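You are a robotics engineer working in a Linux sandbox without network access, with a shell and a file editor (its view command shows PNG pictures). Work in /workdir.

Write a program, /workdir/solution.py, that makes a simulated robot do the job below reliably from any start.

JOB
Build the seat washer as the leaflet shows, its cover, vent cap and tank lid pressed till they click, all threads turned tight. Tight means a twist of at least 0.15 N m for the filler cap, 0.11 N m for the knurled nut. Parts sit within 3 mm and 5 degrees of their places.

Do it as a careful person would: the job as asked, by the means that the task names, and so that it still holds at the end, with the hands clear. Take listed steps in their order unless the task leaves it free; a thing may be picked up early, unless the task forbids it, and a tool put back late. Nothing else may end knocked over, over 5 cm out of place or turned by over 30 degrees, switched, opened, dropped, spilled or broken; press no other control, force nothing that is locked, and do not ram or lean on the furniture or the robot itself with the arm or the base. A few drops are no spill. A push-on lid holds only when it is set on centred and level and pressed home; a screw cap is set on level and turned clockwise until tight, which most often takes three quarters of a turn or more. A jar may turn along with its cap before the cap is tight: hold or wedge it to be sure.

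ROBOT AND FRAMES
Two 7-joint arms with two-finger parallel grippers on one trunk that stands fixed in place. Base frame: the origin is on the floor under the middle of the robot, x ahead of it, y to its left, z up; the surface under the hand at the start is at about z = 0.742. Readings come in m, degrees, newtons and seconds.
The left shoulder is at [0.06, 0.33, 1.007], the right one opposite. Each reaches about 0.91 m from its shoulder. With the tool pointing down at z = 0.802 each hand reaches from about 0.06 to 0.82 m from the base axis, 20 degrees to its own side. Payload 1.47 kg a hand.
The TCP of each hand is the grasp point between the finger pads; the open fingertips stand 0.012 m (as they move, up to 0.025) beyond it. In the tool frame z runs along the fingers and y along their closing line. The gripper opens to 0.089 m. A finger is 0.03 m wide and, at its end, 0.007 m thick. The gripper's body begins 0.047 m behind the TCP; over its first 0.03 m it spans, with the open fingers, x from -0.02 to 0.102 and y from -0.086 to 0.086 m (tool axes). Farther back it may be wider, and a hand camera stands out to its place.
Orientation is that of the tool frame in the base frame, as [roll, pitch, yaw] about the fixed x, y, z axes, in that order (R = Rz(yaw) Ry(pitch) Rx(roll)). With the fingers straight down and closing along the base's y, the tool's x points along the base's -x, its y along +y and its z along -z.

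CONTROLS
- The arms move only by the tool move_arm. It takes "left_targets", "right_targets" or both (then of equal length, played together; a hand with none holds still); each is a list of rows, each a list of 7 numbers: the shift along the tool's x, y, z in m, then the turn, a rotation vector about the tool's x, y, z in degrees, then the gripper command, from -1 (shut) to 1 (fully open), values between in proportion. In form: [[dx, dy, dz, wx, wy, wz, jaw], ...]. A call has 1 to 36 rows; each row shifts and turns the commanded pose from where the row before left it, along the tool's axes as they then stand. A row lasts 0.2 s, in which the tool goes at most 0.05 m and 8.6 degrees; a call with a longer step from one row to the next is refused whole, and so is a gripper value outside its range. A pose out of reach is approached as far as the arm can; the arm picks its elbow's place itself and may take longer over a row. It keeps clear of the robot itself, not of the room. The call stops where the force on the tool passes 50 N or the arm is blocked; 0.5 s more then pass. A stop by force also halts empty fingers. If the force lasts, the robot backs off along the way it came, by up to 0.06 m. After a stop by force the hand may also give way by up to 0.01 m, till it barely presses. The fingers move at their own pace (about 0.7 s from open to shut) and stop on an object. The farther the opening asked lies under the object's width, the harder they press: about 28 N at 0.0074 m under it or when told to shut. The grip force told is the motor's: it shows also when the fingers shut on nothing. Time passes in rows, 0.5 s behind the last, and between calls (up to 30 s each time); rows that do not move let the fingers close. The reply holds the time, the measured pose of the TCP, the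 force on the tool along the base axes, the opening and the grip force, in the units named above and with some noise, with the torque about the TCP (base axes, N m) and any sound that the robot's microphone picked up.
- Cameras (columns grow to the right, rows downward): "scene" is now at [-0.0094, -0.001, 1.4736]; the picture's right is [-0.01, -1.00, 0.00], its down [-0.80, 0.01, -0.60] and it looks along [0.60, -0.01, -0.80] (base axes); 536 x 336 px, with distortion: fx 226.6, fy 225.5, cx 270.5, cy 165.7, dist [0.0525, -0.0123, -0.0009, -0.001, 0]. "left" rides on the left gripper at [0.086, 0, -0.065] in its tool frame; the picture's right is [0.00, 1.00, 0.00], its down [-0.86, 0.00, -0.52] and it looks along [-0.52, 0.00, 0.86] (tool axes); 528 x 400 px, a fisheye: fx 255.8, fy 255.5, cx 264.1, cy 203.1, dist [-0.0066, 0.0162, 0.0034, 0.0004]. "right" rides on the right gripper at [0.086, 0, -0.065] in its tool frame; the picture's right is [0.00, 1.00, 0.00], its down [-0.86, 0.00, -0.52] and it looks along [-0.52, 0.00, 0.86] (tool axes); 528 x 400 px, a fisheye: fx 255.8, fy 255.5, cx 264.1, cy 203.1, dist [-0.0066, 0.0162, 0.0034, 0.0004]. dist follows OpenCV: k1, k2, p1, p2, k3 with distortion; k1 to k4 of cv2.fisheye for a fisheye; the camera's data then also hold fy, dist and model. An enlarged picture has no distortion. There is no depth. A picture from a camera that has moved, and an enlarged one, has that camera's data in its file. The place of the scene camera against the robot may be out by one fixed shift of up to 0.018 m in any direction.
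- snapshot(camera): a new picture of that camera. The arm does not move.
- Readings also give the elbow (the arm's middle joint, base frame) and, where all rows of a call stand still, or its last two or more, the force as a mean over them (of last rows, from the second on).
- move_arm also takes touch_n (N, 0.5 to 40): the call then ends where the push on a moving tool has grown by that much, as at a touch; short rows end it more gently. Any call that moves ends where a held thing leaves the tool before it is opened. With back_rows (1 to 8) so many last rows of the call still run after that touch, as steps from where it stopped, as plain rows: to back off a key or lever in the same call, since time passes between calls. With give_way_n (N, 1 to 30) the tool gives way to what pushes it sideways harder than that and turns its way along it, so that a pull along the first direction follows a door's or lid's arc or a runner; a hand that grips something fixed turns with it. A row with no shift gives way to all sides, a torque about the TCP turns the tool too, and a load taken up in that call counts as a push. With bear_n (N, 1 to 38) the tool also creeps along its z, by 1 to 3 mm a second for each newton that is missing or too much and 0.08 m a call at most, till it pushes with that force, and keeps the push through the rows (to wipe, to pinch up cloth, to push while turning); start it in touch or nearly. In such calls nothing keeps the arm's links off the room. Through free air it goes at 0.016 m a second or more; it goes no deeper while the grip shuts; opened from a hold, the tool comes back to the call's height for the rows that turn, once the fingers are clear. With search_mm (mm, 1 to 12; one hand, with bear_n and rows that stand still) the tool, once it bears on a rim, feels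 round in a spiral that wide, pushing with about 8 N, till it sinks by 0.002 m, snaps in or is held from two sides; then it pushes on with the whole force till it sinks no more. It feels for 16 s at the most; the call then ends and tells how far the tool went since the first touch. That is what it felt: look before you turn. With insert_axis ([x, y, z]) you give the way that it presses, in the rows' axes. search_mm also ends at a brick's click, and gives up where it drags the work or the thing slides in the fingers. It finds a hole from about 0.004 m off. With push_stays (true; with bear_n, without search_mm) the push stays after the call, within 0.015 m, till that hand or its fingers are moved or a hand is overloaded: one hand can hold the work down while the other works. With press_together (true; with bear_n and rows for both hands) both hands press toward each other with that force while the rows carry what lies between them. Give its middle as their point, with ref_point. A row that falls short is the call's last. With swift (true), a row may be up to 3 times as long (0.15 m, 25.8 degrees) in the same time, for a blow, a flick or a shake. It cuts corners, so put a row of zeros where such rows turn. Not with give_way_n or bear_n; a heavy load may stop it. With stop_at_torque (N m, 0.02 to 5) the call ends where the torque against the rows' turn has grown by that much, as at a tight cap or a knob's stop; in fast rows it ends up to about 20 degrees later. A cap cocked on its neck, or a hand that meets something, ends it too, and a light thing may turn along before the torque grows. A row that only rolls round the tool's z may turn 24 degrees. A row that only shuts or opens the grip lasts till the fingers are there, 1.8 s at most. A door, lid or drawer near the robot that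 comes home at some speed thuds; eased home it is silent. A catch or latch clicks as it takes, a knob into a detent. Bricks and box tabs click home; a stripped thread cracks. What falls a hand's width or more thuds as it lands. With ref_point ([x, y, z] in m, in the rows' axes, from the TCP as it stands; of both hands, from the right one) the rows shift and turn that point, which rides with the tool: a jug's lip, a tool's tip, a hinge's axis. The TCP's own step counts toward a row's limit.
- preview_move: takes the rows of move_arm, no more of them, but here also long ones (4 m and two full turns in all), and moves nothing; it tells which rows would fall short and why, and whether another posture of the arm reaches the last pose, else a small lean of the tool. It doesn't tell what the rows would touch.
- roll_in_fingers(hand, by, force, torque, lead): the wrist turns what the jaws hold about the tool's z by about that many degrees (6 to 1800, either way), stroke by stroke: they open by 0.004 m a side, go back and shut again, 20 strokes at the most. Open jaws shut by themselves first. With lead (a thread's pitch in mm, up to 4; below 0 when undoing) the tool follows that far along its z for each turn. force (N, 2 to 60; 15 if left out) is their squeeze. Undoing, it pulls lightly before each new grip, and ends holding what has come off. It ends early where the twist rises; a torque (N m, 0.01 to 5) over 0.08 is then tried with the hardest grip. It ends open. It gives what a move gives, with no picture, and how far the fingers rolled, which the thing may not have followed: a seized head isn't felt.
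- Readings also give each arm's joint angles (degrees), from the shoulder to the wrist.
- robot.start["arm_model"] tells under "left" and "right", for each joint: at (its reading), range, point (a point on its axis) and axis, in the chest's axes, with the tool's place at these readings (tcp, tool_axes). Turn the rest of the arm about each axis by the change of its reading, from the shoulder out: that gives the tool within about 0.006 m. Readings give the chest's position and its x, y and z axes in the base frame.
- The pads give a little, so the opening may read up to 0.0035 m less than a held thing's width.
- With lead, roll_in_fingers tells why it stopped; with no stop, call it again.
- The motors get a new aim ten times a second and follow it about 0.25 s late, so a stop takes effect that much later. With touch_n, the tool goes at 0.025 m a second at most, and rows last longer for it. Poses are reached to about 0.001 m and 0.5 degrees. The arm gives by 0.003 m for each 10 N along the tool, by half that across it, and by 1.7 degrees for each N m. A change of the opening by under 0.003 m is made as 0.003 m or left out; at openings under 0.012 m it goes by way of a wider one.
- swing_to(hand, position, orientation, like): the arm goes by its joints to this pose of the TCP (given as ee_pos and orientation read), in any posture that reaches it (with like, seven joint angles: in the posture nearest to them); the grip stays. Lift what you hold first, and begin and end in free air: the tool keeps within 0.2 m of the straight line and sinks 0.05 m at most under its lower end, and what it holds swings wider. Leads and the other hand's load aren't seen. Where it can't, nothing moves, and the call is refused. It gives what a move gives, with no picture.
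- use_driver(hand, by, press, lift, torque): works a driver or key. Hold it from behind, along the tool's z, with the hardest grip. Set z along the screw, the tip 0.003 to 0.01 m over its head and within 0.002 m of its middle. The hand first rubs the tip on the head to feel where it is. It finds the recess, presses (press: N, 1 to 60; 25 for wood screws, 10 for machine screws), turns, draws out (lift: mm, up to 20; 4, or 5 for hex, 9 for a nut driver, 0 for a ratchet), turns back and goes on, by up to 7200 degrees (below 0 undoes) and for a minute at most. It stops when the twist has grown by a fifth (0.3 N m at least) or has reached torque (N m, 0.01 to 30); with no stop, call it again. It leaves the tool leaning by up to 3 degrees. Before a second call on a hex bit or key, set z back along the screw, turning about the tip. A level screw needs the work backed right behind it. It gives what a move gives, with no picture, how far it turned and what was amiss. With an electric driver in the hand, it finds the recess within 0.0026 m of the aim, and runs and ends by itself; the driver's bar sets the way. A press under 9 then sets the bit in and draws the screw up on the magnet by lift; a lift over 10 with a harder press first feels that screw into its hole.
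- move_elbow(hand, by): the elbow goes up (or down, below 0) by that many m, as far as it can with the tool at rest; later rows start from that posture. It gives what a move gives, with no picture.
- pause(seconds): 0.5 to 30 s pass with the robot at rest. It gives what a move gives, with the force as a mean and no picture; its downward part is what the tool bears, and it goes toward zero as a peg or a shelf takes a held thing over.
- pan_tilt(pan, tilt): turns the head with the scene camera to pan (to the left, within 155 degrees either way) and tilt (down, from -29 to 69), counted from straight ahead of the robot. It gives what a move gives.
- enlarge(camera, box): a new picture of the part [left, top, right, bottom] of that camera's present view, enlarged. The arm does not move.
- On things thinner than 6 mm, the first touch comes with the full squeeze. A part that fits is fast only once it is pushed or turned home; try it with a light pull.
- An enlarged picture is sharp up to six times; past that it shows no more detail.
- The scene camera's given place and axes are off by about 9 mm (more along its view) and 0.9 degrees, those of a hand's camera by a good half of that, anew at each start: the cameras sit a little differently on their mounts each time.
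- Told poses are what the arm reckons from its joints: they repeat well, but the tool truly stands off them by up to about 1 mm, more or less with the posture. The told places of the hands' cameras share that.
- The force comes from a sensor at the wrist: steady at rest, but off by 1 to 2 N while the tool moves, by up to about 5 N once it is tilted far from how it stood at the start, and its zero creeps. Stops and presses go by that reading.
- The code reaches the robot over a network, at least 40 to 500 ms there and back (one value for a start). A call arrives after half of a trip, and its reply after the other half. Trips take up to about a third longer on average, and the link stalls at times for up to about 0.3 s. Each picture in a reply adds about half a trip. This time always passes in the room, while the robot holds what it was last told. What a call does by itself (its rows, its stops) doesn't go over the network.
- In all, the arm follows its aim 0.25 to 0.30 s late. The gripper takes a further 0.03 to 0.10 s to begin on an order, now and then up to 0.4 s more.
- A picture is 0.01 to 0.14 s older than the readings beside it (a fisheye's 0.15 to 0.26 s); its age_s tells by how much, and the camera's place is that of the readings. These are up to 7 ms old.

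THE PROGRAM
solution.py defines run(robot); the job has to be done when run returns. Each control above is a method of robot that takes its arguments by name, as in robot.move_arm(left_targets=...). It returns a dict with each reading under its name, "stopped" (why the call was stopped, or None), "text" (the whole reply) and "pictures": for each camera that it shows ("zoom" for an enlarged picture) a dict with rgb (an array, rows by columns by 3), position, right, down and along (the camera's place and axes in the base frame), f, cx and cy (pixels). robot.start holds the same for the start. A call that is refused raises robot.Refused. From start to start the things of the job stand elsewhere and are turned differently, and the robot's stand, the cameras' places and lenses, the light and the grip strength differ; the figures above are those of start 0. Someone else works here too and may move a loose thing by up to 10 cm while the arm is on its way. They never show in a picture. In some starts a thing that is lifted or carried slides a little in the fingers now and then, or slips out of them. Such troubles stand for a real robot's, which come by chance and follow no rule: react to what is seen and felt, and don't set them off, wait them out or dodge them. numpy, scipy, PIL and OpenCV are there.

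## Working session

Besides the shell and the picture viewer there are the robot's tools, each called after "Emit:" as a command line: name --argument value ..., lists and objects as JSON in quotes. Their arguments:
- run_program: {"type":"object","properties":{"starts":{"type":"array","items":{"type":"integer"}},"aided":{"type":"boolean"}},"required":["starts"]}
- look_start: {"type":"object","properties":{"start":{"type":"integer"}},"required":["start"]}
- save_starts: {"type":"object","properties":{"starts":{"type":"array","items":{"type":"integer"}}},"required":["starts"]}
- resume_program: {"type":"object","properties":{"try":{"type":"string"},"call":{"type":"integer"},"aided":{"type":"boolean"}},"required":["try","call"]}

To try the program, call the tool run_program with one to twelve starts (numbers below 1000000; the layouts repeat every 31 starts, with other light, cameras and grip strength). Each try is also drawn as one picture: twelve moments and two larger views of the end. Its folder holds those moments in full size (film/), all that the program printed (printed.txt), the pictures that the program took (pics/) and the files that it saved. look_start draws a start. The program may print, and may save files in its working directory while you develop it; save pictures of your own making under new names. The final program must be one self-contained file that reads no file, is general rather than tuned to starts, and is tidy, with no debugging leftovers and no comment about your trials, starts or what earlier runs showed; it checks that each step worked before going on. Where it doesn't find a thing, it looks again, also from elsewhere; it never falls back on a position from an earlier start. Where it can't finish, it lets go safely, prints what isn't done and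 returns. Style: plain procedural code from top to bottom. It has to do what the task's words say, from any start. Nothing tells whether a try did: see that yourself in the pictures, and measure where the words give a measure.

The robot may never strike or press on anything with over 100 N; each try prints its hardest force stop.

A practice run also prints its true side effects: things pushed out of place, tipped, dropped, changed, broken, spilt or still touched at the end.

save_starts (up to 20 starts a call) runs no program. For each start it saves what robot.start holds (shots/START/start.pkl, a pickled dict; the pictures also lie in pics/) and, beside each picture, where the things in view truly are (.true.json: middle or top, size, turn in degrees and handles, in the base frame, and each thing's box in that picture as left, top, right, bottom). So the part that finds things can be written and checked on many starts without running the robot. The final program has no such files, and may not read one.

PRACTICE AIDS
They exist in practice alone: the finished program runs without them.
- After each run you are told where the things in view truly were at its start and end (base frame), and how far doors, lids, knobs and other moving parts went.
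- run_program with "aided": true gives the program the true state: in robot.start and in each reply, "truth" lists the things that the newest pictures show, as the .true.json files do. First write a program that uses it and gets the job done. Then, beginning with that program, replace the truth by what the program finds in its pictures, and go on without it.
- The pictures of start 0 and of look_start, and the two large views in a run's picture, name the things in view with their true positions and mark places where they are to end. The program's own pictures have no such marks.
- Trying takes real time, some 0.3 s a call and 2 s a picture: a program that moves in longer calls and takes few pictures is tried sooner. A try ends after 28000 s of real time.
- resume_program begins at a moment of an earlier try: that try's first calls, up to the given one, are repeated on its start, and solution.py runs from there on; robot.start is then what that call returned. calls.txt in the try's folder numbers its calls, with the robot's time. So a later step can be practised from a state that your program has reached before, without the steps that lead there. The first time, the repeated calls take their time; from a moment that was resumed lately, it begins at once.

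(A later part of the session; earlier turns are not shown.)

```bash
cd /workdir && cat src/e_*.py
```

```text
# ---------------------------------------------------------------- looking

FOUND, PLAINLY, CLEARLY = 0.4, 0.53, 0.75   # shares of a model's edges that a close look shows
SOFT = ("seal", "foam", "boot")             # the kinds that give in the fingers


def enlarged(hand, box, rows=None):
    zoom = call("enlarge", camera=hand, box=[int(side) for side in box])["pictures"]["zoom"]
    return develop({"rgb": zoom["rgb"][:rows], "f": zoom["f"], "centre": np.array([zoom["cx"], zoom["cy"]]),
                    "camera": tool(hand) @ now["mount"][hand], "tool": tool(hand), "gap": opening(hand),
                    "mat": now["mat"].get(hand)})


def wide(hand):
    """A wide picture of what lies beyond the fingers. It also tells how the mat looks to that camera."""
    picture = enlarged(hand, (114, 0, 414, 300), 436)
    picture["mat"] = now["mat"][hand] = mat_colour(picture)
    return picture


def look(hand, point, size):
    """A picture round a point, size pixels of the fisheye wide."""
    local = carry(inverse(tool(hand) @ now["mount"][hand]), point)
    middle = (264, 203) + 256 * unit(local[:2]) * np.arctan2(np.hypot(*local[:2]), local[2])
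    corner_at = np.clip(middle - size / 2, 0, (528 - size, 400 - size))
    return enlarged(hand, [*corner_at, *corner_at + size])


def calibrate(hand):
    """Finds where the camera truly sits on the hand, from the outline of the fingers at two openings."""
    now["mount"][hand] = CAMERA_MOUNT
    for x in (560, 620, 680):
        views = []
        for gap, box in ((20, (199, 180, 329, 310)), (FULLY_OPEN, (124, 190, 404, 400))):
            grip(hand, gap)
            views.append((dict(enlarged(hand, box), camera=CAMERA_MOUNT), hand_shape(opening(hand))))
        share, mount = mount_from(views)
        if share > CLEARLY:
            now["mount"][hand] = mount
            return
        swing(hand, shift(x, 250 * SIDE[hand], FLOOR + HIGH) @ pointing(0, 30))
    raise Trouble(f"the {hand} camera doesn't show the fingers")


def mount_from(views):
    """The share of the fingers' edges that the views show, and the camera's pose on the hand that fits them best."""
    best = (0, np.eye(4))
    for depth in np.arange(-30, 31, 2.0):
        right, down, _ = CAMERA_MOUNT[:3, :3].T
        pose = shift(*unit(Z * fingertip(20) - CAMERA_MOUNT[:3, 3]) * depth)
        _, pose = sweep([views[0][0]], views[0][1], [pose], grid(0.8, (right, 20), (down, 20)), 0.8, None)
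        pose, share, _ = refine(views, pose, (8, 8, 8, 0.8, 0.8, 0.8), None, expected=np.eye(4),
                                windows=(1.5, 1.5, 1.0, 0.6, 0.4, 0.3))
        if share > best[0]:
            best = (share, pose)
    return best[0], FINGER_OFFSET @ inverse(best[1]) @ CAMERA_MOUNT


def body(name):
    return SHAPES[things[name]["kind"]], things[name]["pose"]


def bodies(*without):
    return [body(name) for name in things if name not in without]


def middle_of(name):
    model, pose = body(name)
    return carry(pose, Z * model["height"] / 2)


def relocate(name, pose):
    """Puts a thing at a new pose in the robot's mind; what is fitted to the base goes with it."""
    change = pose @ inverse(things[name]["pose"])
    things[name]["pose"] = pose
    if name == "base":
        for thing in things.values():
            if thing["fitted"]:
                thing["pose"] = change @ thing["pose"]


def sight(picture, name, reach, slack, least=0, step=0.7):
    """Looks for a thing within reach of where it is thought to be. Returns the share of its edges that were found."""
    model, pose = body(name)
    others = bodies(name)
    _, found = sweep([picture], model, [pose], grid(step, (X, reach), (Y, reach)), step, others)
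    expected = shift(*(found - pose)[:3, 3] * (reach > 2)) @ pose
    found, share, count = refine([(picture, model)], found, slack, others, expected=expected)
    if count < 20 or share < max(least, FOUND):
        return 0
    relocate(name, found)
    return share


def sight_askew(picture, name, poses, rise, least):
    """Looks for a part that leans, or stands up to rise higher than in one of the poses."""
    model, others = SHAPES[things[name]["kind"]], bodies(name)
    poses = [turn(turn(Z * heading)[:3, 0] * lean, carry(pose, Z * model["height"] / 2)) @ pose for pose in poses
             for lean in (0, 8, 16, 24) for heading in range(0, 360, 45 if lean else 360)]
    _, pose = sweep([picture], model, poses, grid(1.3, (X, 7), (Y, 7), (Z, rise / 2 + 2)) + Z * rise / 2, 1.3, others)
    pose, share, count = refine([(picture, model)], pose, (3, 3, 3, 6, 6, 3), others, windows=(2, 1.5, 1, 0.6, 0.4))
    if count < 20 or share < max(least, FOUND):
        return 0
    things[name]["pose"] = pose
    return share


def sight_held(picture, name, in_hand):
    """Finds how a part sits in the fingers; it may have slid along them or turned between them."""
    kind, others, hand_pose = things[name]["kind"], bodies(name), picture["tool"]
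    squash = np.diag([1, min(picture["gap"] / now["held"].pinch.width, 1) if kind in SOFT else 1, 1, 1])
    views, axes, expected = [(picture, SHAPES[kind])], hand_pose[:3, :3], hand_pose @ squash @ in_hand
    pose, share, _ = refine(views, expected, (0.6, 0.3, 0.5, 0.5, 1, 1), others, axes, expected)
    pad = carry(hand_pose, Z * (fingertip(picture["gap"]) - 8))
    poses = [turn(axes[:, 1] * pitch, pad) @ expected for pitch in range(-24, 25, 4)]
    _, slid = sweep([picture], SHAPES[kind], poses, grid(1, (axes[:, 0], 12), (axes[:, 2], 14)), 1, others)
    slid, slid_share, _ = refine(views, slid, (3, 0.3, 3, 0.5, 4, 1), others, axes)
    against_its_weight = (slid - expected)[2, 3] > 1.5
    if slid_share > share + (0.25 if against_its_weight else 0.08):
        pose, share = slid, slid_share
    things[name]["pose"] = hand_pose @ inverse(squash) @ inverse(hand_pose) @ pose
    things[name]["pose"][:3, :3] = Rotation.from_matrix(things[name]["pose"][:3, :3]).as_matrix()
    return share
# ---------------------------------------------------------------- finding the parts on the table
# How each kind looks from above, the easiest to find first: a ring (radius, height) on which it shows one colour,
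# that colour (logarithms of red to green, blue to green and brightness, against the mat), and how much it glints.

LOOKS = {
    "base": (55, 24, (-0.57, 0.18, -0.57), 0.3),
    "clean": (22, 95, (-0.5, 0.44, -0.5), 0.4),
    "cover": (20, 50, (-0.65, 0.18, -0.55), 0.4),
    "waste": (20, 90, (-0.05, 0.1, -0.6), 0.3),
    "lid": (20, 12, (-0.06, 0.17, -0.9), 0.25),
    "boot": (15, 36, (-0.06, 0.17, -1.8), 0.4),
    "cap": (14, 24, (-0.38, 0.66, -0.55), 0.3),
    "foam": (14, 18, (0.04, -0.6, -0.05), 0.25),
    "float": (10, 18, (0.48, -0.5, -0.28), 0.25),
    "seal": (9.5, 8.5, (0.68, -0.09, -0.57), 0.3),
    "vent": (24.5, 22, (-0.04, 0.13, 0.28), 0.25),
    "impeller": (18, 12, (-0.04, 0.12, 0.26), 0.25),
    "motor": (12, 54, (-0.05, 0.14, 0.05), 0.5),
    "strainer": (9, 23, (-0.05, 0.14, -0.15), 0.35),
    "stand": (13.5, 30, (0.15, -0.2, -0.2), 0.35),
    "nut": (7, 13, (0.15, -0.7, -0.3), 0.7),
    "nozzle": (3, 25, (-0.05, 0.14, -0.95), 0.45),
}
TABLE = grid(5, (X, 270), (Y, 500)) + (595, 0, FLOOR)   # the places that the hands can reach
VIEWPOINTS = ([(520, 220), (720, 220), (720, -40), (720, -300), (520, -300), (520, -40)],
              [(620, -400), (620, -170), (620, 80), (620, 340)])
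ROUND_ABOUT = [(20, 0), (-80, 90), (110, -90)]          # viewpoints round one place
POSSIBLE, LIKELY, SURE = 0.26, 0.38, 0.42               # merits of a match in wide pictures


def mat_colour(picture):
    """The logarithms of the mat's colour; it is the warmest of the pale surfaces."""
    spots = np.log(cv2.GaussianBlur(picture["rgb"].astype(np.float32), (0, 0), 1.0) + 8)[::5, ::5].reshape(-1, 3)
    pale = spots[(np.ptp(spots, axis=1) < 0.5) & (spots[:, 1] > np.percentile(spots[:, 1], 90) - 0.5)]
    warmth = pale[:, 1] - pale[:, 2]
    return np.median(pale[warmth >= np.percentile(warmth, 70)], 0)


def colours(picture):
    """The picture's colours measured against the mat."""
    if "colours" not in picture:
        tone = np.log(cv2.GaussianBlur(picture["rgb"].astype(np.float32), (0, 0), 1.0) + 8) - picture["mat"]
        picture["colours"] = np.dstack([tone[..., 0] - tone[..., 1], tone[..., 2] - tone[..., 1], tone.mean(2)])
    return picture["colours"]


def colour_match(picture, kind, tolerance=(1, 1, 1)):
    """For each pixel, how near its colour is to that of a kind of part."""
    colour, glint = LOOKS[kind][2:]
    leeway = np.array([0.06 + 0.25 * abs(colour[0]), 0.06 + 0.25 * abs(colour[1]), glint]) * tolerance
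    return np.exp(-np.square((colours(picture) - colour) / leeway).sum(2) / 2).astype(np.float32)


def beyond_area(points):
    low, high = now["area"]
    return np.linalg.norm(np.maximum(np.maximum(low - points[..., :2], points[..., :2] - high), 0), axis=-1)


def likeness(pictures, kind, points, radius):
    """For each point, how far a ring round it shows a patch of the colour of that kind of part."""
    spots = points[:, None] + np.vstack([ring(radius, 0, 8), ring(SHAPES[kind]["radius"] + 12, 0, 8)])[:, :3]
    total, count = 0, 0.5
    for picture in pictures:
        at = pixels(picture, spots)
        seen, found = in_frame(picture, at[:, :8]).all(1), sample(colour_match(picture, kind), at)
        total, count = total + seen * (found[:, :8].mean(1) - 0.5 * found[:, 8:].mean(1)), count + seen
    return np.maximum(total / count, 0) * np.exp(-(beyond_area(points) / 110) ** 2)


def strongest(patch, points, size):
    """The strength and the middle of the strongest patch of colour, which is then wiped out."""
    strength, middle = patch.max(), points[patch.argmax()]
    for _ in range(3):
        near = np.linalg.norm((points - middle)[:, :2], axis=1) < size + 4
        middle = np.average(points[near], 0, patch[near] ** 2 + 1e-9)
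    patch[near | (patch == strength)] = 0
    return strength, middle


def on_its_side(model):
    return shift(z=model["radius"]) @ turn(Y * 90) @ shift(z=-model["height"] / 2)


def postures(kind, spacing):
    """The ways in which a part can rest on a place, turned in steps of about that many mm at its rim."""
    model = SHAPES[kind]
    yaws = np.linspace(0, 360, 2 * int(np.pi * model["radius"] / spacing), endpoint=False)
    if kind == "base":
        return [turn(Z * yaw) for yaw in yaws]
    if kind == "cover":
        return [np.eye(4)] + [turn(Z * yaw) @ on_its_side(model) for yaw in yaws]
    if kind in OBLONG:
        return [turn(Z * yaw) for yaw in yaws[yaws < 180]]
    return [np.eye(4)]


def search(pictures, kind, places, others):
    """The likeliest pose of a part at one of the places, beside the things already known, and its merit."""
    model, (radius, height, _, _) = SHAPES[kind], LOOKS[kind]
    patch = likeness(pictures, kind, places + Z * height, radius)
    for other_model, pose in others:
        if not (kind == "nozzle" and other_model is SHAPES["stand"]):
            live = np.flatnonzero(patch > 0.02)
            gaps = distance(other_model["solids"], carry(inverse(pose), places[live] + Z * 6))
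            patch[live[gaps < radius]] = 0
    size = model["height"] / 2 if kind == "cover" else model["radius"]
    step, reach = max(2, size / 30), min(5 + size / 4, 25)
    shifts, rests = grid(step, (X, reach), (Y, reach)), postures(kind, 2.5 * step)
    best, least = (0, None), max(0.04, patch.max() / 5)
    for batch in range(8):
        guesses = []
        while patch.max() > least and len(guesses) < min(60 / len(rests), 3 + 4 * batch):
            strength, place = strongest(patch, places, size)
            poses = [shift(*place) @ rest for rest in rests]
            guesses.append((sweep(pictures, model, poses, shifts, step, None)[0] * strength ** 0.3, strength, poses))
        for _, strength, poses in sorted(guesses, key=lambda guess: -guess[0])[:2]:
            _, rough = sweep(pictures, model, poses, shifts, step)
            fine, share, count = refine([(picture, model) for picture in pictures], rough, (5, 5, 2, 0.3, 0.3, 8), others,
                                        windows=(2 * step, 1.5 * step, 2, 1.5))
            was, middle = carry(rough, Z * model["height"] / 2), carry(fine, Z * model["height"] / 2)
            pose = shift(*(middle - was)[:2]) @ turn(Z * turn_of(fine @ inverse(rough))[2], was) @ rough
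            best = max(best, (share * strength ** 0.3 * min(1, count / 60), pose), key=lambda found: found[0])
        if best[0] > SURE + 0.06 * max(2 - batch, 0):
            break
    return best


def kind_of(name):
    return name.split()[-1]


def redness(pictures, point):
    return sum(sample(colours(picture), pixels(picture, point[None]))[0, 0] for picture in pictures)


def turn_end_for_end(pictures, slack, windows):
    """Tells by its lip which way round the cover lies. Returns whether that is not as it was thought."""
    model, pose = body("cover")
    merits = []
    for way_round in [pose] + [pose @ shift(z=length) @ turn(X * 180) for length in (90, 97, 104)]:
        way_round, share, count = refine([(picture, model) for picture in pictures], way_round, slack, bodies("cover"), windows=windows)
        lip = carry(way_round, ring(21, 102)[:, :3])
        tints = np.concatenate([sample(colours(picture), pixels(picture, lip))[in_frame(picture, pixels(picture, lip)), 0]
                                for picture in pictures] + [[0]])
        merits.append((count * (share - 0.4) * np.mean(tints < LOOKS["cover"][2][0] / 2), way_round))
    if DEBUG: note('   ends', [round(merit[0], 1) for merit in merits])
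    best = max(range(len(merits)), key=lambda k: merits[k][0])
    if best:
        things["cover"]["pose"] = merits[best][1]
    return best > 0


def find(name, pictures, places, least):
    """Searches the pictures for a loose thing and notes its pose if the match is good enough."""
    others = [body(known) for known in things if known != name and not things[known]["fitted"]]
    merit, pose = search(pictures, kind_of(name), places, others)
    if merit <= least:
        return False
    if name == "base":   # its ends look alike: the red switch tells them apart, and later how it stood before
        pose = max(pose, pose @ turn(Z * 180), key=lambda way_round: way_round[:3, 0] @ things[name]["pose"][:3, 0]
                   if name in things else redness(pictures, carry(way_round, (*SWITCH, 28))))
    if name == "nozzle" and "stand" in things and np.linalg.norm((pose - things["stand"]["pose"])[:2, 3]) < 12:
        pose = shift(z=5) @ pose
    things.setdefault(name, {"kind": kind_of(name), "pose": pose, "fitted": False})
    relocate(name, pose)
    if name == "cover" and lying(pose):
        turn_end_for_end(pictures, (5, 5, 1, 0.3, 0.3, 4), (4, 3, 2, 1.5))
    return True


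def places_round(name):
    return grid(5, (X, 140), (Y, 140)) + (*middle_of(name)[:2], FLOOR)


def hover(hand, x, y):
    """Takes a hand's camera high over a place on the table."""
    pose = pointing(0, 14)
    pose[:3, 3] = (np.clip(x, 440, 740), y, FLOOR + 358) - pose[:3, :3] @ CAMERA_MOUNT[:3, 3]
    take_turn(hand)
    swing(hand, leaned(hand, pose))
    grip(hand, FULLY_OPEN)


def overview(x, y):
    hand = "left" if y > 90 else "right"
    hover(hand, x, y)
    return wide(hand)


def views_round(point, size=None):
    """Pictures of a point from three sides, wide ones unless a size is given."""
    hand, pictures = "left" if point[1] > 0 else "right", []
    for offset in ROUND_ABOUT:
        hover(hand, *point[:2] + offset)
        pictures.append(look(hand, point, size) if size else wide(hand))
    return pictures


def survey():
    """Finds everything on the table; for what is in doubt it looks again from other places, and then closely."""
    names = [name for kind in LOOKS for name in (("first seal", "second seal") if kind == "seal" else (kind,))]
    now["area"], pictures = (TABLE[:, :2].min(0), TABLE[:, :2].max(0)), []
    for viewpoints in VIEWPOINTS:
        if all(name in things or name == "stand" for name in names):
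            break
        pictures += [overview(*viewpoint) for viewpoint in viewpoints]
        for name in names:
            if name not in things and find(name, pictures, TABLE, POSSIBLE if name == "stand" else LIKELY):
                note_area()
    if not ("base" in things or find("base", pictures, TABLE, POSSIBLE)):
        raise Trouble("the base is nowhere to be seen")
    for step in STEPS:
        if step.name not in things and find_fallen(step.name, pictures, TABLE):
            note_area()


def note_area():
    """Once most things are known, notes the area over which they are spread."""
    if len(things) > 9:
        middles = np.array([middle_of(name)[:2] for name in things])
        now["area"] = (middles.min(0) - 30, middles.max(0) + 30)


def any_way_up(kind):
    """The ways in which a part can be turned about its middle, about 15 degrees apart."""
    return [turn(Z * heading) @ turn(Y * lean) @ turn(Z * spin) @ shift(z=-SHAPES[kind]["height"] / 2)
            for lean in range(0, 91 if kind in EITHER_WAY else 181, 15)
            for heading in np.linspace(0, 360, int(23.5 * np.sin(np.radians(lean))) + 1, endpoint=False)
            for spin in range(0, 180 if kind in OBLONG else 1, 30 if lean % 180 else 15)]


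def gap_to(others, points):
    """How far points are from the table and the things on it."""
    return np.min([points[:, 2] - FLOOR] + [distance(model["solids"], carry(inverse(pose), points)) for model, pose in others], 0)


def best_few(pictures, model, poses, shifts, step, count):
    """The poses that match best, each at its best shift."""
    matches = sorted((sweep(pictures, model, [pose], shifts, step) for pose in poses), key=lambda match: -match[0])
    return [pose for _, pose in matches[:count]]


def either_way(pictures, kind, pose, others, windows):
    """Fits a part near a pose, and also turned over; the better fit shows more edges than chance would."""
    model, fits = SHAPES[kind], []
    for _ in range(2):
        fits.append(refine([(picture, model) for picture in pictures], pose, (4, 4, 4, 8, 8, 8), others, windows=windows))
        pose = fits[0][0] @ turn(Y * 180, Z * TURNING_POINTS.get(kind, model["height"] / 2))
    if kind in EITHER_WAY:
        return min(fits, key=lambda fit: lean_of(fit[0]))
    return max(fits, key=lambda fit: fit[2] * (fit[1] - 0.2))


def search_fallen(pictures, kind, middle, others):
    """The likeliest pose of a part that rests any way up near a point, and the share of its edges that were found."""
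    model, size = SHAPES[kind], span(SHAPES[kind])
    pictures = [dict(picture, gate=colour_match(picture, kind, (1.7, 1.7, 3))) for picture in pictures]
    step, poses = max(1.5, size / 10), [shift(*middle) @ way_up for way_up in any_way_up(kind)]
    on_table = [raised(pose, FLOOR + 1 - lowest(model, pose)) for pose in poses]
    guesses = (best_few(pictures, model, on_table, grid(step, (X, size + 6), (Y, size + 6)), step, 20)
               + best_few(pictures, model, poses, grid(step, (X, 5 * step), (Y, 5 * step), (Z, 5 * step)), step, 20))
    step, fits = 0.7 * step, []
    nudges = [np.eye(4)] + [turn(sign * 5 * axis, Z * model["height"] / 2) for sign in (1, -1) for axis in (X, Y, Z)]
    shifts = grid(step, (X, step), (Y, step), (Z, 2 * step))
    guesses = [sweep(pictures, model, [pose @ nudge for nudge in nudges], shifts, step) for pose in guesses]
    for _, pose in sorted(guesses, key=lambda guess: -guess[0])[:10]:
        pose, share, count = either_way(pictures, kind, pose, others, (2 * step, 1.5 * step, step, 1.5, 1, 0.7))
        twin = any(body is model and np.linalg.norm((place - pose)[:3, 3]) < 10 for body, place in others)
        if -7 < gap_to(others, carry(pose, model["edges"][:, :3])).min() < 8 and not twin:
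            fits.append((count * (share - 0.25), share * min(1, count / 100), pose))
    return max(fits, key=lambda fit: fit[0], default=(0, 0, None))[1:]


def rested(model, pose):
    """The pose of a part that is near the table, set down on it."""
    if lowest(model, pose) > FLOOR + 7:
        return pose
    if lean_of(pose) < 6:
        return levelled(raised(pose, FLOOR - pose[2, 3]))
    return raised(pose, FLOOR - lowest(model, pose))


def find_fallen(name, pictures, places):
    """Looks closely at the patches of a part's colour, for it may have toppled or landed on something."""
    kind, others, best = kind_of(name), bodies(name), (0, None)
    points, size = (places[::2, None] + Z * np.arange(5, 170, 10)[:, None]).reshape(-1, 3), span(SHAPES[kind])
    points = points[np.abs(gap_to(others, points) - size / 2 - 3) < size / 2]
    patch = likeness(pictures, kind, points, 0.6 * LOOKS[kind][0])
    middles = [middle for strength, middle in (strongest(patch, points, size) for _ in range(5)) if strength > 0.05]
    if name in things and places is not TABLE:
        middles.insert(2, middle_of(name))
    for middle in middles:
        if best[0] < CLEARLY - 0.1:
            closer = views_round(middle, min(2.2 * size + 70, 220))
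            best = max(best, search_fallen(closer, kind, middle, others), key=lambda found: found[0])
    if best[0] > PLAINLY - 0.05:
        things[name] = {"kind": kind, "pose": rested(SHAPES[kind], best[1]), "fitted": False}
    return best[0] > PLAINLY - 0.05


def seek(name):
    """Looks for a thing that isn't where it was: first round that place, then all over the table."""
    pictures, can_fall = [], name != "base"
    if name in things:
        places, pictures = places_round(name), views_round(middle_of(name))
        keep_track(pictures[0], name)
        if find_fallen(name, pictures, places) if can_fall else find(name, pictures, places, SURE):
            return
    pictures += [overview(*viewpoint) for viewpoint in VIEWPOINTS[0]]
    if not (can_fall and find_fallen(name, pictures, TABLE) or find(name, pictures, TABLE, POSSIBLE)):
        raise Trouble("it is nowhere to be seen")


def keep_track(picture, but=None):
    """Notes the new places of loose things that have been moved. Returns whether there are any."""
    moved = False
    for name in [name for name in things if not things[name]["fitted"] and name != but]:
        model, pose = body(name)
        if in_frame(picture, pixels(picture, middle_of(name))) and len(outline(picture, model, pose, bodies(name))) > 40:
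            _, pose = sweep([picture], model, [pose], grid(2, (X, 6), (Y, 6)), 2)
            share = refine([(picture, model)], pose, (3, 3, 2, 0.3, 0.3, 3), bodies(name), windows=(4, 2, 1.5))[1]
            before = middle_of(name)
            if share < 0.5 and find(name, [picture], places_round(name), max(share + 0.1, SURE)):
                moved |= np.linalg.norm(middle_of(name) - before) > 8
    return moved
```

```bash
cd /workdir && cat src/f_*.py
```

```text
# ---------------------------------------------------------------- planning
# The ways to pinch each kind of part, the best first: its width there, the heights over its foot between which the
# pads touch it, the bearing of the line that the fingers close along (None: any), and how far they squeeze.

Pinch = namedtuple("Pinch", "width low high closing squeeze")
PINCHES = {
    "seal": [Pinch(25.8, 1.2, 8.5, None, 2.8)],
    "boot": [Pinch(42.6, 26, 36, None, 11)],
    "motor": [Pinch(35.6, 35, 54, None, 8), Pinch(35.6, 10, 35, None, 8)],
    "impeller": [Pinch(46.8, 1.5, 12, None, 8)],
    "nut": [Pinch(21.6, 5, 13, None, 14)],
    "cover": [Pinch(58, 74, 97, None, 8)],
    "foam": [Pinch(43.6, 9, 18, None, 10)],
    "vent": [Pinch(58.4, 4, 21, None, 8)],
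    "clean": [Pinch(58.6, 68, 95, 0, 8), Pinch(32, 98, 114, None, 8)],
    "strainer": [Pinch(30.8, 16, 23, None, 6)],
    "cap": [Pinch(41.6, 5, 23, None, 8)],
    "waste": [Pinch(59, 70, 96, 0, 8), Pinch(9, 71, 87, None, 9)],
    "float": [Pinch(29.8, 5, 18, None, 6)],
    "lid": [Pinch(16.3, 14, 27.5, 0, 8), Pinch(52.4, 14, 27.5, 90, 8)],
    "nozzle": [Pinch(54.2, 62, 80, 0, 8), Pinch(16.3, 62, 80, 90, 8)],
}
LEEWAY = 14           # how much wider than a part the fingers are opened round it
EASY, HARD = 36, 60   # the costs of a plan that needs no second thought, and of one that is a last resort

# A plan takes a part from its start to a goal with one hand; hold is the tool's pose in the part's frame.
Plan = namedtuple("Plan", "cost name hand pinch hold start goal", defaults=[None] * 6)


def hold(pinch, spin, tilt):
    """The tool's pose on a standing part. A tilted pad is set off so that its low corner does the holding."""
    aside = np.clip(0.4 * tilt, -12, 12) * (pinch.high - pinch.low < 15)
    tip = pinch.low + (15 - abs(aside)) * np.sin(np.radians(abs(tilt)))
    middle = (tip + pinch.high) / 2
    depth = (middle - tip) / np.cos(np.radians(tilt))
    return shift(z=middle) @ pointing(spin, tilt) @ shift(aside, 0, depth - fingertip(pinch.width))


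def side_hold(pinch, spin, tilt, lean, headroom):
    """The tool's pose on a toppled part, which leans that far and has that much room under the pads."""
    deep = pinch.high - pinch.low > 20
    past, slant = 14 if deep else 5, np.radians(abs(lean - abs(tilt)))
    lift = max(past * np.cos(slant) + 15.5 * np.sin(slant) + 1.5 - headroom, 0)
    up = turn(-Y * np.sign(tilt) * lean)[:3, 2]
    return (turn(Z * spin) @ shift(*up * lift) @ shift(z=pinch.high - (17 if deep else 5)) @ pointing(0, tilt)
            @ shift(z=past - fingertip(pinch.width)))


def face_hold(pinch, radius, spin, aside):
    """The tool's pose on the two faces of a round part that lies on its side."""
    return shift(z=pinch.width / 2) @ turn(Z * spin) @ turn(X * 90) @ shift(aside, 0, min(radius - 6, 7) - fingertip(pinch.width))


def squared(pose, kind):
    """The pose of a part that leans, set upright about its middle; the fingers needn't lean with it."""
    half = SHAPES[kind]["height"] / 2
    return pose if lying(pose) else levelled(pose @ shift(z=half)) @ shift(z=-half)


def room(poses, gap, others):
    """For each pose of the tool, how near the hand comes to the other things."""
    balls = hand_balls(gap)
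    points = np.einsum("nij,bj->nbi", poses[:, :3, :3], balls[:, :3]) + poses[:, None, :3, 3]
    nearest = np.full(points.shape[:2], 40.0)
    for model, pose in others:
        local = carry(inverse(pose), points)
        near = ((np.hypot(local[..., 0], local[..., 1]) < model["radius"] + balls[:, 3] + 40)
                & (local[..., 2] < model["height"] + balls[:, 3] + 40))
        gaps = distance(model["solids"], local[near]) - np.broadcast_to(balls[:, 3], near.shape)[near]
        nearest[near] = np.minimum(nearest[near], gaps)
    over_table = np.where(balls[:, 3] > 5, points[..., 2] - balls[:, 3] - FLOOR, 40)
    return np.minimum(nearest, over_table).min(1)


def trespass(poses):
    """How far the hand stands out over the area of the parts, where it isn't known what stands."""
    balls = hand_balls(60)
    points = np.einsum("nij,bj->nbi", poses[:, :3, :3], balls[:, :3]) + poses[:, None, :3, 3]
    low, high = now["area"]
    beyond = np.maximum(np.maximum(low[1] - points[..., 1], points[..., 1] - high[1]), points[..., 0] - high[0])
    return np.maximum(beyond + balls[:, 3] - 0.5 * np.maximum(points[..., 2] - FLOOR - 150, 0), 0).max(1)


def view_blocked(poses, point, others):
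    """For each pose of the tool, whether something stands between its camera and a point."""
    eyes = (poses @ CAMERA_MOUNT)[:, None, :3, 3]
    points = point + (eyes - point) * np.linspace(0.3, 0.9, 7)[:, None]
    return np.min([distance(model["solids"], carry(inverse(pose), points)).min(1) for model, pose in others], 0) < 2


def costs(hand, poses, gap, others, point, rise, ease):
    """How bad each pose of the tool is for working at a point, coming from rise above it; a tilt of ease costs one."""
    reach = np.minimum(spare_reach(hand, poses), spare_reach(hand, raised(poses, rise)))
    roll, tilt = np.abs(wrist_roll(hand, poses)), np.degrees(np.arccos(np.clip(-poses[:, 2, 2], -1, 1)))
    live = (reach > 4) & (roll < 150) & (np.abs(poses[:, 2, 1]) < 0.2) & (tilt < 76)
    cost = np.where(live, (tilt / ease) ** 2 + (tilt > 2) + (roll / 90) ** 3 + 60 / np.maximum(reach, 1), np.inf)
    if live.any():
        poses = poses[live]
        free = np.min([room(raised(poses, by), gap, others) for by in (0, rise / 2, rise)], 0)
        cost[live] += (np.where(free > 0.5, 60 / (np.maximum(free, 0) + 1), np.inf) + trespass(poses) / 5
                       + 6 * view_blocked(poses, point, others))
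    return cost


def cheapest(plans):
    return min(plans, key=lambda plan: plan.cost, default=Plan(np.inf))


def ways_to_hold(kind, start, goal):
    """Lists of holds, one for each way round a part, with their pinch, their angles and what speaks against them."""
    model, ways = SHAPES[kind], []
    for rank, pinch in enumerate(PINCHES[kind]):
        spins = np.arange(0, 360, 15) if pinch.closing is None else np.array([pinch.closing - 90, pinch.closing + 90])
        if lying(start):
            lean, headroom = lean_of(start), carry(start, Z * pinch.high)[2] - lowest(model, start)
            ways += [([side_hold(pinch, spin, sign * tilt, lean, headroom) for spin in spins], pinch, spins, 8 * rank)
                     for tilt in (lean + lean_of(goal)) / 2 + np.array([0, 15, -15, 30, -25]) for sign in (1, -1)]
        else:
            ways += [([hold(pinch, spin, tilt) for spin in spins], pinch, spins, 8 * rank) for tilt in sorted(range(-40, 41, 4), key=abs)]
    if lying(start) and lying(goal) and model["height"] < 40 and kind not in OBLONG:
        pinch, spins = Pinch(model["height"], 0, model["height"], None, 6), np.arange(0, 360, 10)
        ways += [([face_hold(pinch, model["radius"], spin, aside) for spin in spins], pinch, spins, 12) for aside in (0, 9, -9)]
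    return ways


def plan_move(name, start, goal, rise, others):
    """Chooses the hand and its hold on a part, and which way round the part is to come to its goal."""
    kind, best = things[name]["kind"], Plan(np.inf)
    start = squared(start, kind)
    ease = 25 if lying(start) else 8.5
    for holds, pinch, spins, penalty in ways_to_hold(kind, start, goal):
        holds = np.array(holds)
        if not lying(start) and 2 * (angle_between(holds[0, :3, 2], -Z) / ease) ** 2 + penalty > best.cost:
            continue
        fits = room(raised(holds, FLOOR + 500), pinch.width + LEEWAY, [(SHAPES[kind], shift(z=FLOOR + 500))]) > 1
        allowed = fits[:, None] & ((spins[:, None] - spins) % (180 if kind in OBLONG else 1) == 0)
        for hand in SIDE:
            taking = costs(hand, start @ holds, pinch.width + LEEWAY + 4, others, carry(start, Z * pinch.high), 40, ease)
            if taking.min() < best.cost:
                leaving = costs(hand, goal @ holds, pinch.width + 8, others, carry(goal, Z * rise), rise + 8, ease)
                both = np.where(allowed, taking[:, None] + leaving, np.inf) + penalty
                first, last = np.unravel_index(both.argmin(), both.shape)
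                best = cheapest([best, Plan(both.min(), name, hand, pinch, holds[first], start,
                                            goal @ holds[last] @ inverse(holds[first]))])
    return best


def free_places(name, others):
    """A few places among the parts where there is room to set one down, those that both hands reach first."""
    radius, (low, high) = SHAPES[things[name]["kind"]]["radius"], now["area"]
    places = grid(15, (X, 300), (Y, 500)) + (*(low + high) / 2, FLOOR)
    places = places[((places[:, :2] > low + 20 + radius) & (places[:, :2] < high - 20 - radius)).all(1)]
    free = np.min([distance(model["solids"], carry(inverse(pose), places + Z * 15)) for model, pose in others], 0) - radius
    reach = np.array([np.linalg.norm((places - shoulder(hand))[:, :2], axis=1) for hand in SIDE])
    worth = np.minimum(free, 45) - np.maximum(reach.max(0) - 660, 0) / 8 - np.maximum(reach.min(0) - 660, 0)
    chosen = []
    for k in np.argsort(-worth):
        if free[k] > 12 and len(chosen) < 6 and all(np.linalg.norm(places[k] - place) > 50 for place in chosen):
            chosen.append(places[k])
    return chosen


def plan_relay(name, goal, rise, others, keep_off=()):
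    """Plans to set a part down on a free place from which it is easier to take to its goal.

    A toppled part that can't be stood up from where it lies is first laid down pointing another way.
    """
    kind, start, best = things[name]["kind"], things[name]["pose"], Plan(np.inf)
    places, model = free_places(name, [*others, *keep_off]), SHAPES[kind]
    stops = [shift(*place) @ turn(Z * yaw) for place in places for yaw in range(0, 180 if kind in OBLONG else 1, 45)]
    if lying(start):
        as_it_lies = kind in OBLONG or lean_of(start) < 130 and lowest(model, start) < FLOOR + 1
        rest = shift(*-middle_of(name)[:2], -lowest(model, start)) @ start if as_it_lies else on_its_side(model)
        stops += [shift(*place) @ turn(Z * (heading - bearing(rest[:3, 2]))) @ rest
                  for place in places for heading in (120, 180, 240, 60, -60, 0)]
    for stop in stops:
        if best.cost > EASY - 6 and (not lying(stop) or clearance(name, stop, others) > 8):
            there = plan_move(name, start, stop, 20, others)
            if there.cost < best.cost:
                upright = levelled(shift(*carry(stop, Z * model["height"] / 2)[:2], FLOOR) @ turn(Z * bearing(stop[:3, 0])))
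                onward = plan_move(name, stop, upright, 20, others) if lying(stop) else plan_move(name, stop, goal, rise, others)
                best = cheapest([best, there._replace(cost=max(there.cost, onward.cost) + 6 * lying(stop))])
    return best


def clearance(name, pose, others):
    points = carry(pose, SHAPES[things[name]["kind"]]["edges"][:, :3])
    return min(distance(model["solids"], carry(inverse(place), points)).min() for model, place in others)


def plan_part(step, others):
    """Plans to take a step's part to its place, or else to a better start. Returns whether it gets to its place too."""
    goal = place_of(step)
    direct = plan_move(step.name, things[step.name]["pose"], goal, step.entry, others)
    if direct.cost > EASY:
        relay = plan_relay(step.name, goal, step.entry, others)
        if relay.cost < direct.cost - 10:
            return relay, False
    return direct, True


def plan_step(step):
    """The next move toward a step; where its part is hemmed in, that is to set a neighbour aside."""
    plan, final = plan_part(step, bodies(step.name))
    round_it = (shape([tube(90, 0, 100)], [ring(90, 0)]), shift(*middle_of(step.name)[:2], FLOOR))
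    for later in STEPS[STEPS.index(step) + 1:]:
        if plan.cost > HARD and later.name in things and np.linalg.norm(middle_of(later.name) - middle_of(step.name)) < 190:
            without = plan_part(step, bodies(step.name, later.name))[0]
            if without.cost < plan.cost - 15:
                aside = plan_relay(later.name, place_of(later), later.entry, bodies(later.name), [round_it])
                if aside.cost < plan.cost - 15:
                    plan, final = aside._replace(cost=max(aside.cost, without.cost)), False
    if not np.isfinite(plan.cost):
        now["lost"] = step.name
        raise Trouble("no hand can get at it")
    return plan, final
```

```bash
cd /workdir && cat src/g_*.py
```

```text
# ---------------------------------------------------------------- handling parts

def place_of(step, like=None):
    """Where a step's part belongs; of the poses that come to the same, the one turned most like another."""
    pose = things[step.parent]["pose"] @ shift(*step.place)
    if like is None:
        return pose
    spin = bearing((inverse(pose) @ like)[:3, 0])
    return pose @ turn(Z * (180 * np.round(spin / 180) if step.name in OBLONG else spin))


def sight_washer(picture, step):
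    """Finds afresh what is built so far, and on it the part that carries a step's part. Returns whether it was seen."""
    base = levelled(things["base"]["pose"])
    relocate("base", raised(base, FLOOR - base[2, 3]))
    built = [done for done in STEPS[:STEPS.index(step)] if things[done.name]["fitted"]]
    for done in built:
        things[done.name]["pose"] = place_of(done, things[done.name]["pose"])
    names, base = ["base"] + [done.name for done in built], things["base"]["pose"]
    washer = joined([(body(name)[0], (inverse(base) @ things[name]["pose"])[:3, 3]) for name in names])
    views, others, slack = [(picture, washer)], bodies(*names), (2, 2, 1, 0.15, 0.15, 0.4)
    _, pose = sweep([picture], washer, [base], grid(0.7, (X, 2.8), (Y, 2.8)), 0.7, others)
    pose, share, count = refine(views, pose, slack, others, expected=base)
    if share < CLEARLY:
        _, moved = sweep([picture], washer, [base @ turn(Z * yaw) for yaw in np.arange(-3, 3.1, 0.75)],
                         grid(1, (X, 10), (Y, 10)), 1, others)
        moved, moved_share, _ = refine(views, moved, slack, others)
        if moved_share > max(share + 0.15, CLEARLY - 0.05):
            pose, share = moved, moved_share
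    if DEBUG: note('   washer', round(share, 2), count, dstr(base, pose), pstr(pose)); _mark2(picture, pose)
    if count < 30 or share < PLAINLY:
        return False
    relocate("base", pose)
    if step.parent != "base":
        sight(picture, step.parent, 1.4, (0.7, 0.7, 0.2, 0.5, 0.5, 1), CLEARLY - 0.1)
    return True


def sight_loose(picture, name):
    """Finds a loose part exactly. It may stand tilted, or lie the other way round."""
    before = things[name]["pose"]
    share = sight(picture, name, 8, (3, 3, 0.7, 0.2, 0.2, 3), PLAINLY)
    if share < CLEARLY:
        share = sight_askew(picture, name, [before], 4, max(share + 0.1, PLAINLY)) or share
    if not share:
        now["lost"] = name
        raise Trouble("it isn't where it was")
    if name == "cover" and lying(before) and turn_end_for_end([picture], (3, 3, 0.7, 0.2, 0.2, 3), (2, 1.5, 1, 0.6)):
        raise Trouble("it lies the other way round")


def pick(plan):
    """Takes a part and returns its pose in the tool's frame."""
    name, hand = plan.name, plan.hand
    grasp = plan.start @ plan.hold
    take_turn(hand)
    swing(hand, at_height(hand, grasp, HIGH))
    grip(hand, plan.pinch.width + LEEWAY)
    if keep_track(wide(hand)):
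        raise Trouble("something has been moved")
    top = carry(things[name]["pose"], body(name)[0]["edges"][:, :3])[:, 2].max()
    rise = top + 12 - carry(grasp, hand_balls(opening(hand))[:, :3])[:, 2].min()
    go(hand, at_height(hand, grasp, max(OVER_ALL, grasp[2, 3] + rise + 10 - FLOOR)))
    lower(hand, leaned(hand, raised(grasp, rise)))
    sight_loose(look(hand, middle_of(name), 280 if name in OBLONG or lying(plan.start) else 200), name)
    grasp = squared(things[name]["pose"], things[name]["kind"]) @ plan.hold
    lower(hand, raised(grasp, min(rise - 3, 40)), grasp)
    take_hold(hand, plan.pinch)
    now["held"] = plan._replace(start=things[name]["pose"])
    seen = inverse(tool(hand)) @ things[name]["pose"]
    in_hand = turn(Y * turn_of(seen @ plan.hold)[1]) @ inverse(plan.hold)
    middle = carry(plan.hold, Z * fingertip(plan.pinch.width))
    in_hand[:3, 3] += (carry(seen, middle) - carry(in_hand, middle)) * (1, 0, 1)
    now["in hand"] = in_hand


def held_pose():
    return tool(now["held"].hand) @ now["in hand"]


def tool_for(pose):
    """The pose of the tool that has the held part in this pose."""
    return pose @ inverse(now["in hand"])


def convey(goal):
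    """Carries the held part over whatever stands near its way, and lowers it to the goal."""
    name, hand = now["held"].name, now["held"].hand
    start, end = tool(hand), tool_for(goal)
    track = np.linspace(start[:2, 3], end[:2, 3], 12)
    tops = [carry(pose, model["edges"][:, :3])[:, 2].max() for model, pose in bodies(name)
            if np.linalg.norm(track - pose[:2, 3], axis=1).min() < model["radius"] + 130]
    hangs = max(pose[2, 3] - carry(pose @ now["in hand"], body(name)[0]["edges"][:, :3])[:, 2].min() for pose in (start, end))
    level = max(max(tops, default=FLOOR) + 20 + max(hangs, 30), start[2, 3] + 30, end[2, 3] + 20)
    go(hand, leaned(hand, raised(start, 30)), step=15, within=99)
    go(hand, leaned(hand, raised(start, level - start[2, 3])), leaned(hand, raised(end, level - end[2, 3])), within=99)
    go(hand, end, step=5, touch_n=5)


def see_held(picture):
    """Notes how the held part sits in the fingers now."""
    name = now["held"].name
    share = sight_held(picture, name, now["in hand"])
    now["in hand"] = inverse(picture["tool"]) @ things[name]["pose"]
    return share


def within_room(pose, rise):
    """Whether the hand can bring the held part down into a pose, as it sits in the fingers."""
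    held, poses = now["held"], np.array([tool_for(raised(pose, by)) for by in (0, rise)])
    return spare_reach(held.hand, poses).min() > -1 and room(poses, held.pinch.width, bodies(held.name)).min() > -1


def press(hand, axis, force, rows, **options):
    now["told"][hand] = None
    return call("move_arm", **{hand + "_targets": [row(hand)] * int(np.clip(rows, 6, 36))}, bear_n=force,
                insert_axis=(axis @ tool(hand)[:3, :3]).tolist(), **options)


def let_go(hand, pinch):
    now["held"] = None
    grip(hand, pinch.width + 8)
    go(hand, leaned(hand, raised(tool(hand), min(pinch.high - pinch.low + 15, 40))), step=12, within=99)


def set_down(pose):
    """Sets the held part down on the table."""
    held = now["held"]
    convey(raised(pose, 30))
    see_held(look(held.hand, carry(held_pose(), Z * held.pinch.high), 280))
    go(held.hand, tool_for(raised(pose, 16 if lying(held.start) else 8)), step=15)
    move(held.hand, tool_for(raised(pose, -5)), step=2, touch_n=2.5)
    things[held.name]["pose"] = pose
    let_go(held.hand, held.pinch)


def height_over(seat, pose):
    return (inverse(seat) @ pose)[2, 3]


def ease_in(step, seat):
    """Lowers a soft part, which a push would turn in the fingers, into the mouth of its place.

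    Where it meets the rim, it is lifted and tried a little to one side. Returns the seat as the hand felt it, if it did.
    """
    hand = now["held"].hand
    for aside in ((0, 0), (1.3, 0), (-1.3, 0), (0, 1.5), (0, -1.5), (2.6, 0), (-2.6, 0)):
        mouth = shift(*tool(hand)[:3, :2] @ aside * (1, 1, 0)) @ seat
        go(hand, tool_for(mouth @ shift(z=step.entry + 2)))
        move(hand, tool_for(mouth @ shift(z=step.entry - 6)), step=1, rest=1, touch_n=2.5)
        if height_over(seat, held_pose()) < step.entry - 4.5:
            return mouth
    return None


def line_up(step):
    """Looks at the held part and at its place, and returns the pose in which it will sit there."""
    picture = look(now["held"].hand, carry(place_of(step), Z * (step.entry + 15)), 300)
    things[step.name]["pose"] = held_pose()
    if not sight_washer(picture, step):
        now["lost"] = "base"
        raise Trouble("the base isn't where it was")
    if see_held(picture) < FOUND:
        raise Trouble("it doesn't sit in the fingers as it should")
    seat = place_of(step, held_pose())
    if not within_room(seat, step.entry):
        raise Trouble("it has slid too far in the fingers")
    return seat


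def settle(step, feel):
    """Lowers the held part into its place, feeling round for the way in if need be. Returns whether it went in."""
    hand, seat = now["held"].hand, line_up(step)
    now["heard"] = ""
    if step.name in ("boot", "foam"):
        felt = ease_in(step, seat)
        seat = seat if felt is None else felt
    else:
        go(hand, tool_for(seat @ shift(z=step.entry + 2)))
    move(hand, tool_for(seat @ shift(z=step.rest - 3)), step=4, touch_n=3)
    for options in ({}, {"search_mm": feel}):
        press(hand, -seat[:3, 2], step.push, 6 + (height_over(seat, held_pose()) - step.rest) / 2, **options)
        if not holding(hand, now["held"].pinch):
            raise Trouble("it slipped out of the fingers")
        if height_over(seat, held_pose()) < step.rest + min(4, (step.entry - step.rest) / 2):
            things[step.name]["pose"] = seat @ shift(z=step.rest)
            return True
    go(hand, tool_for(seat @ shift(z=step.entry + 8)), step=10)
    return False


def sits_right(step, highest):
    """Whether a step's part is thought to sit level in its place, no higher over it than that."""
    pose = things[step.name]["pose"]
    off = inverse(place_of(step, pose)) @ pose
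    return np.hypot(*off[:2, 3]) < 5 and -5 < off[2, 3] < highest + 3.5 and np.linalg.norm(turn_of(off)) < 5


def sight_seated(picture, step, highest):
    """Finds a part that has been set in its place. Returns the share of its edges that were found."""
    name = step.name
    sight_washer(picture, step)
    seat = place_of(step, things[name]["pose"])
    heights = np.linspace(0, highest, int(highest / 1.5) + 1) if now["fast"] == name else [highest]
    things[name]["pose"] = sweep([picture], body(name)[0], [seat @ shift(z=z) for z in heights],
                                 grid(0.7, (X, 0.7), (Y, 0.7)), 0.7, bodies(name))[1]
    share = sight(picture, name, 1.4, (0.7, 0.7, 2, 2, 2, 1), PLAINLY)
    if share < 0.85:
        share = sight_askew(picture, name, [seat], min(step.entry, 30), max(share + 0.1, PLAINLY)) or share
    if DEBUG: note('   seated', name, round(share, 2), dstr(seat, things[name]["pose"]))
    return share


def second_look(hand, name):
    """A picture of a part from higher up and farther round it; the hand then comes back."""
    start, middle = aim(hand), middle_of(name)
    higher = leaned(hand, raised(start, 70))
    go(hand, higher, leaned(hand, turn(-Z * np.copysign(60, wrist_roll(hand, start)), middle) @ higher), within=99)
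    picture = look(hand, middle, 220)
    go(hand, higher, start, within=99)
    return picture


def check_seated(step, hand, highest):
    """Looks whether a part sits in its place, no higher over it than that. If not, it counts as loose unless it is fast."""
    name = step.name
    share = sight_seated(look(hand, middle_of(name), 300), step, highest)
    if not (share and sits_right(step, highest)):
        share = sight_seated(second_look(hand, name), step, highest)
    right = share > 0 and sits_right(step, highest)
    things[name]["fitted"] = right or now["fast"] == name
    if not share:
        now["lost"] = name
    if not right:
        raise Trouble("it doesn't sit right")


def put_on(step):
    """Fetches a step's part and sets it in its place."""
    for _ in range(5):
        plan, final = plan_step(step)
        pick(plan)
        if final:
            break
        set_down(plan.goal)
    else:
        raise Trouble("no hand can get it there")
    convey(place_of(step, plan.goal) @ shift(z=step.entry + 8))
    if not any(settle(step, feel) for feel in (3, 4, 5)):
        raise Trouble("it doesn't go in")
    if "snap" in now["heard"] and step.fastening == "click":
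        now["fast"] = step.name
    let_go(plan.hand, plan.pinch)
    check_seated(step, plan.hand, step.rest)
```

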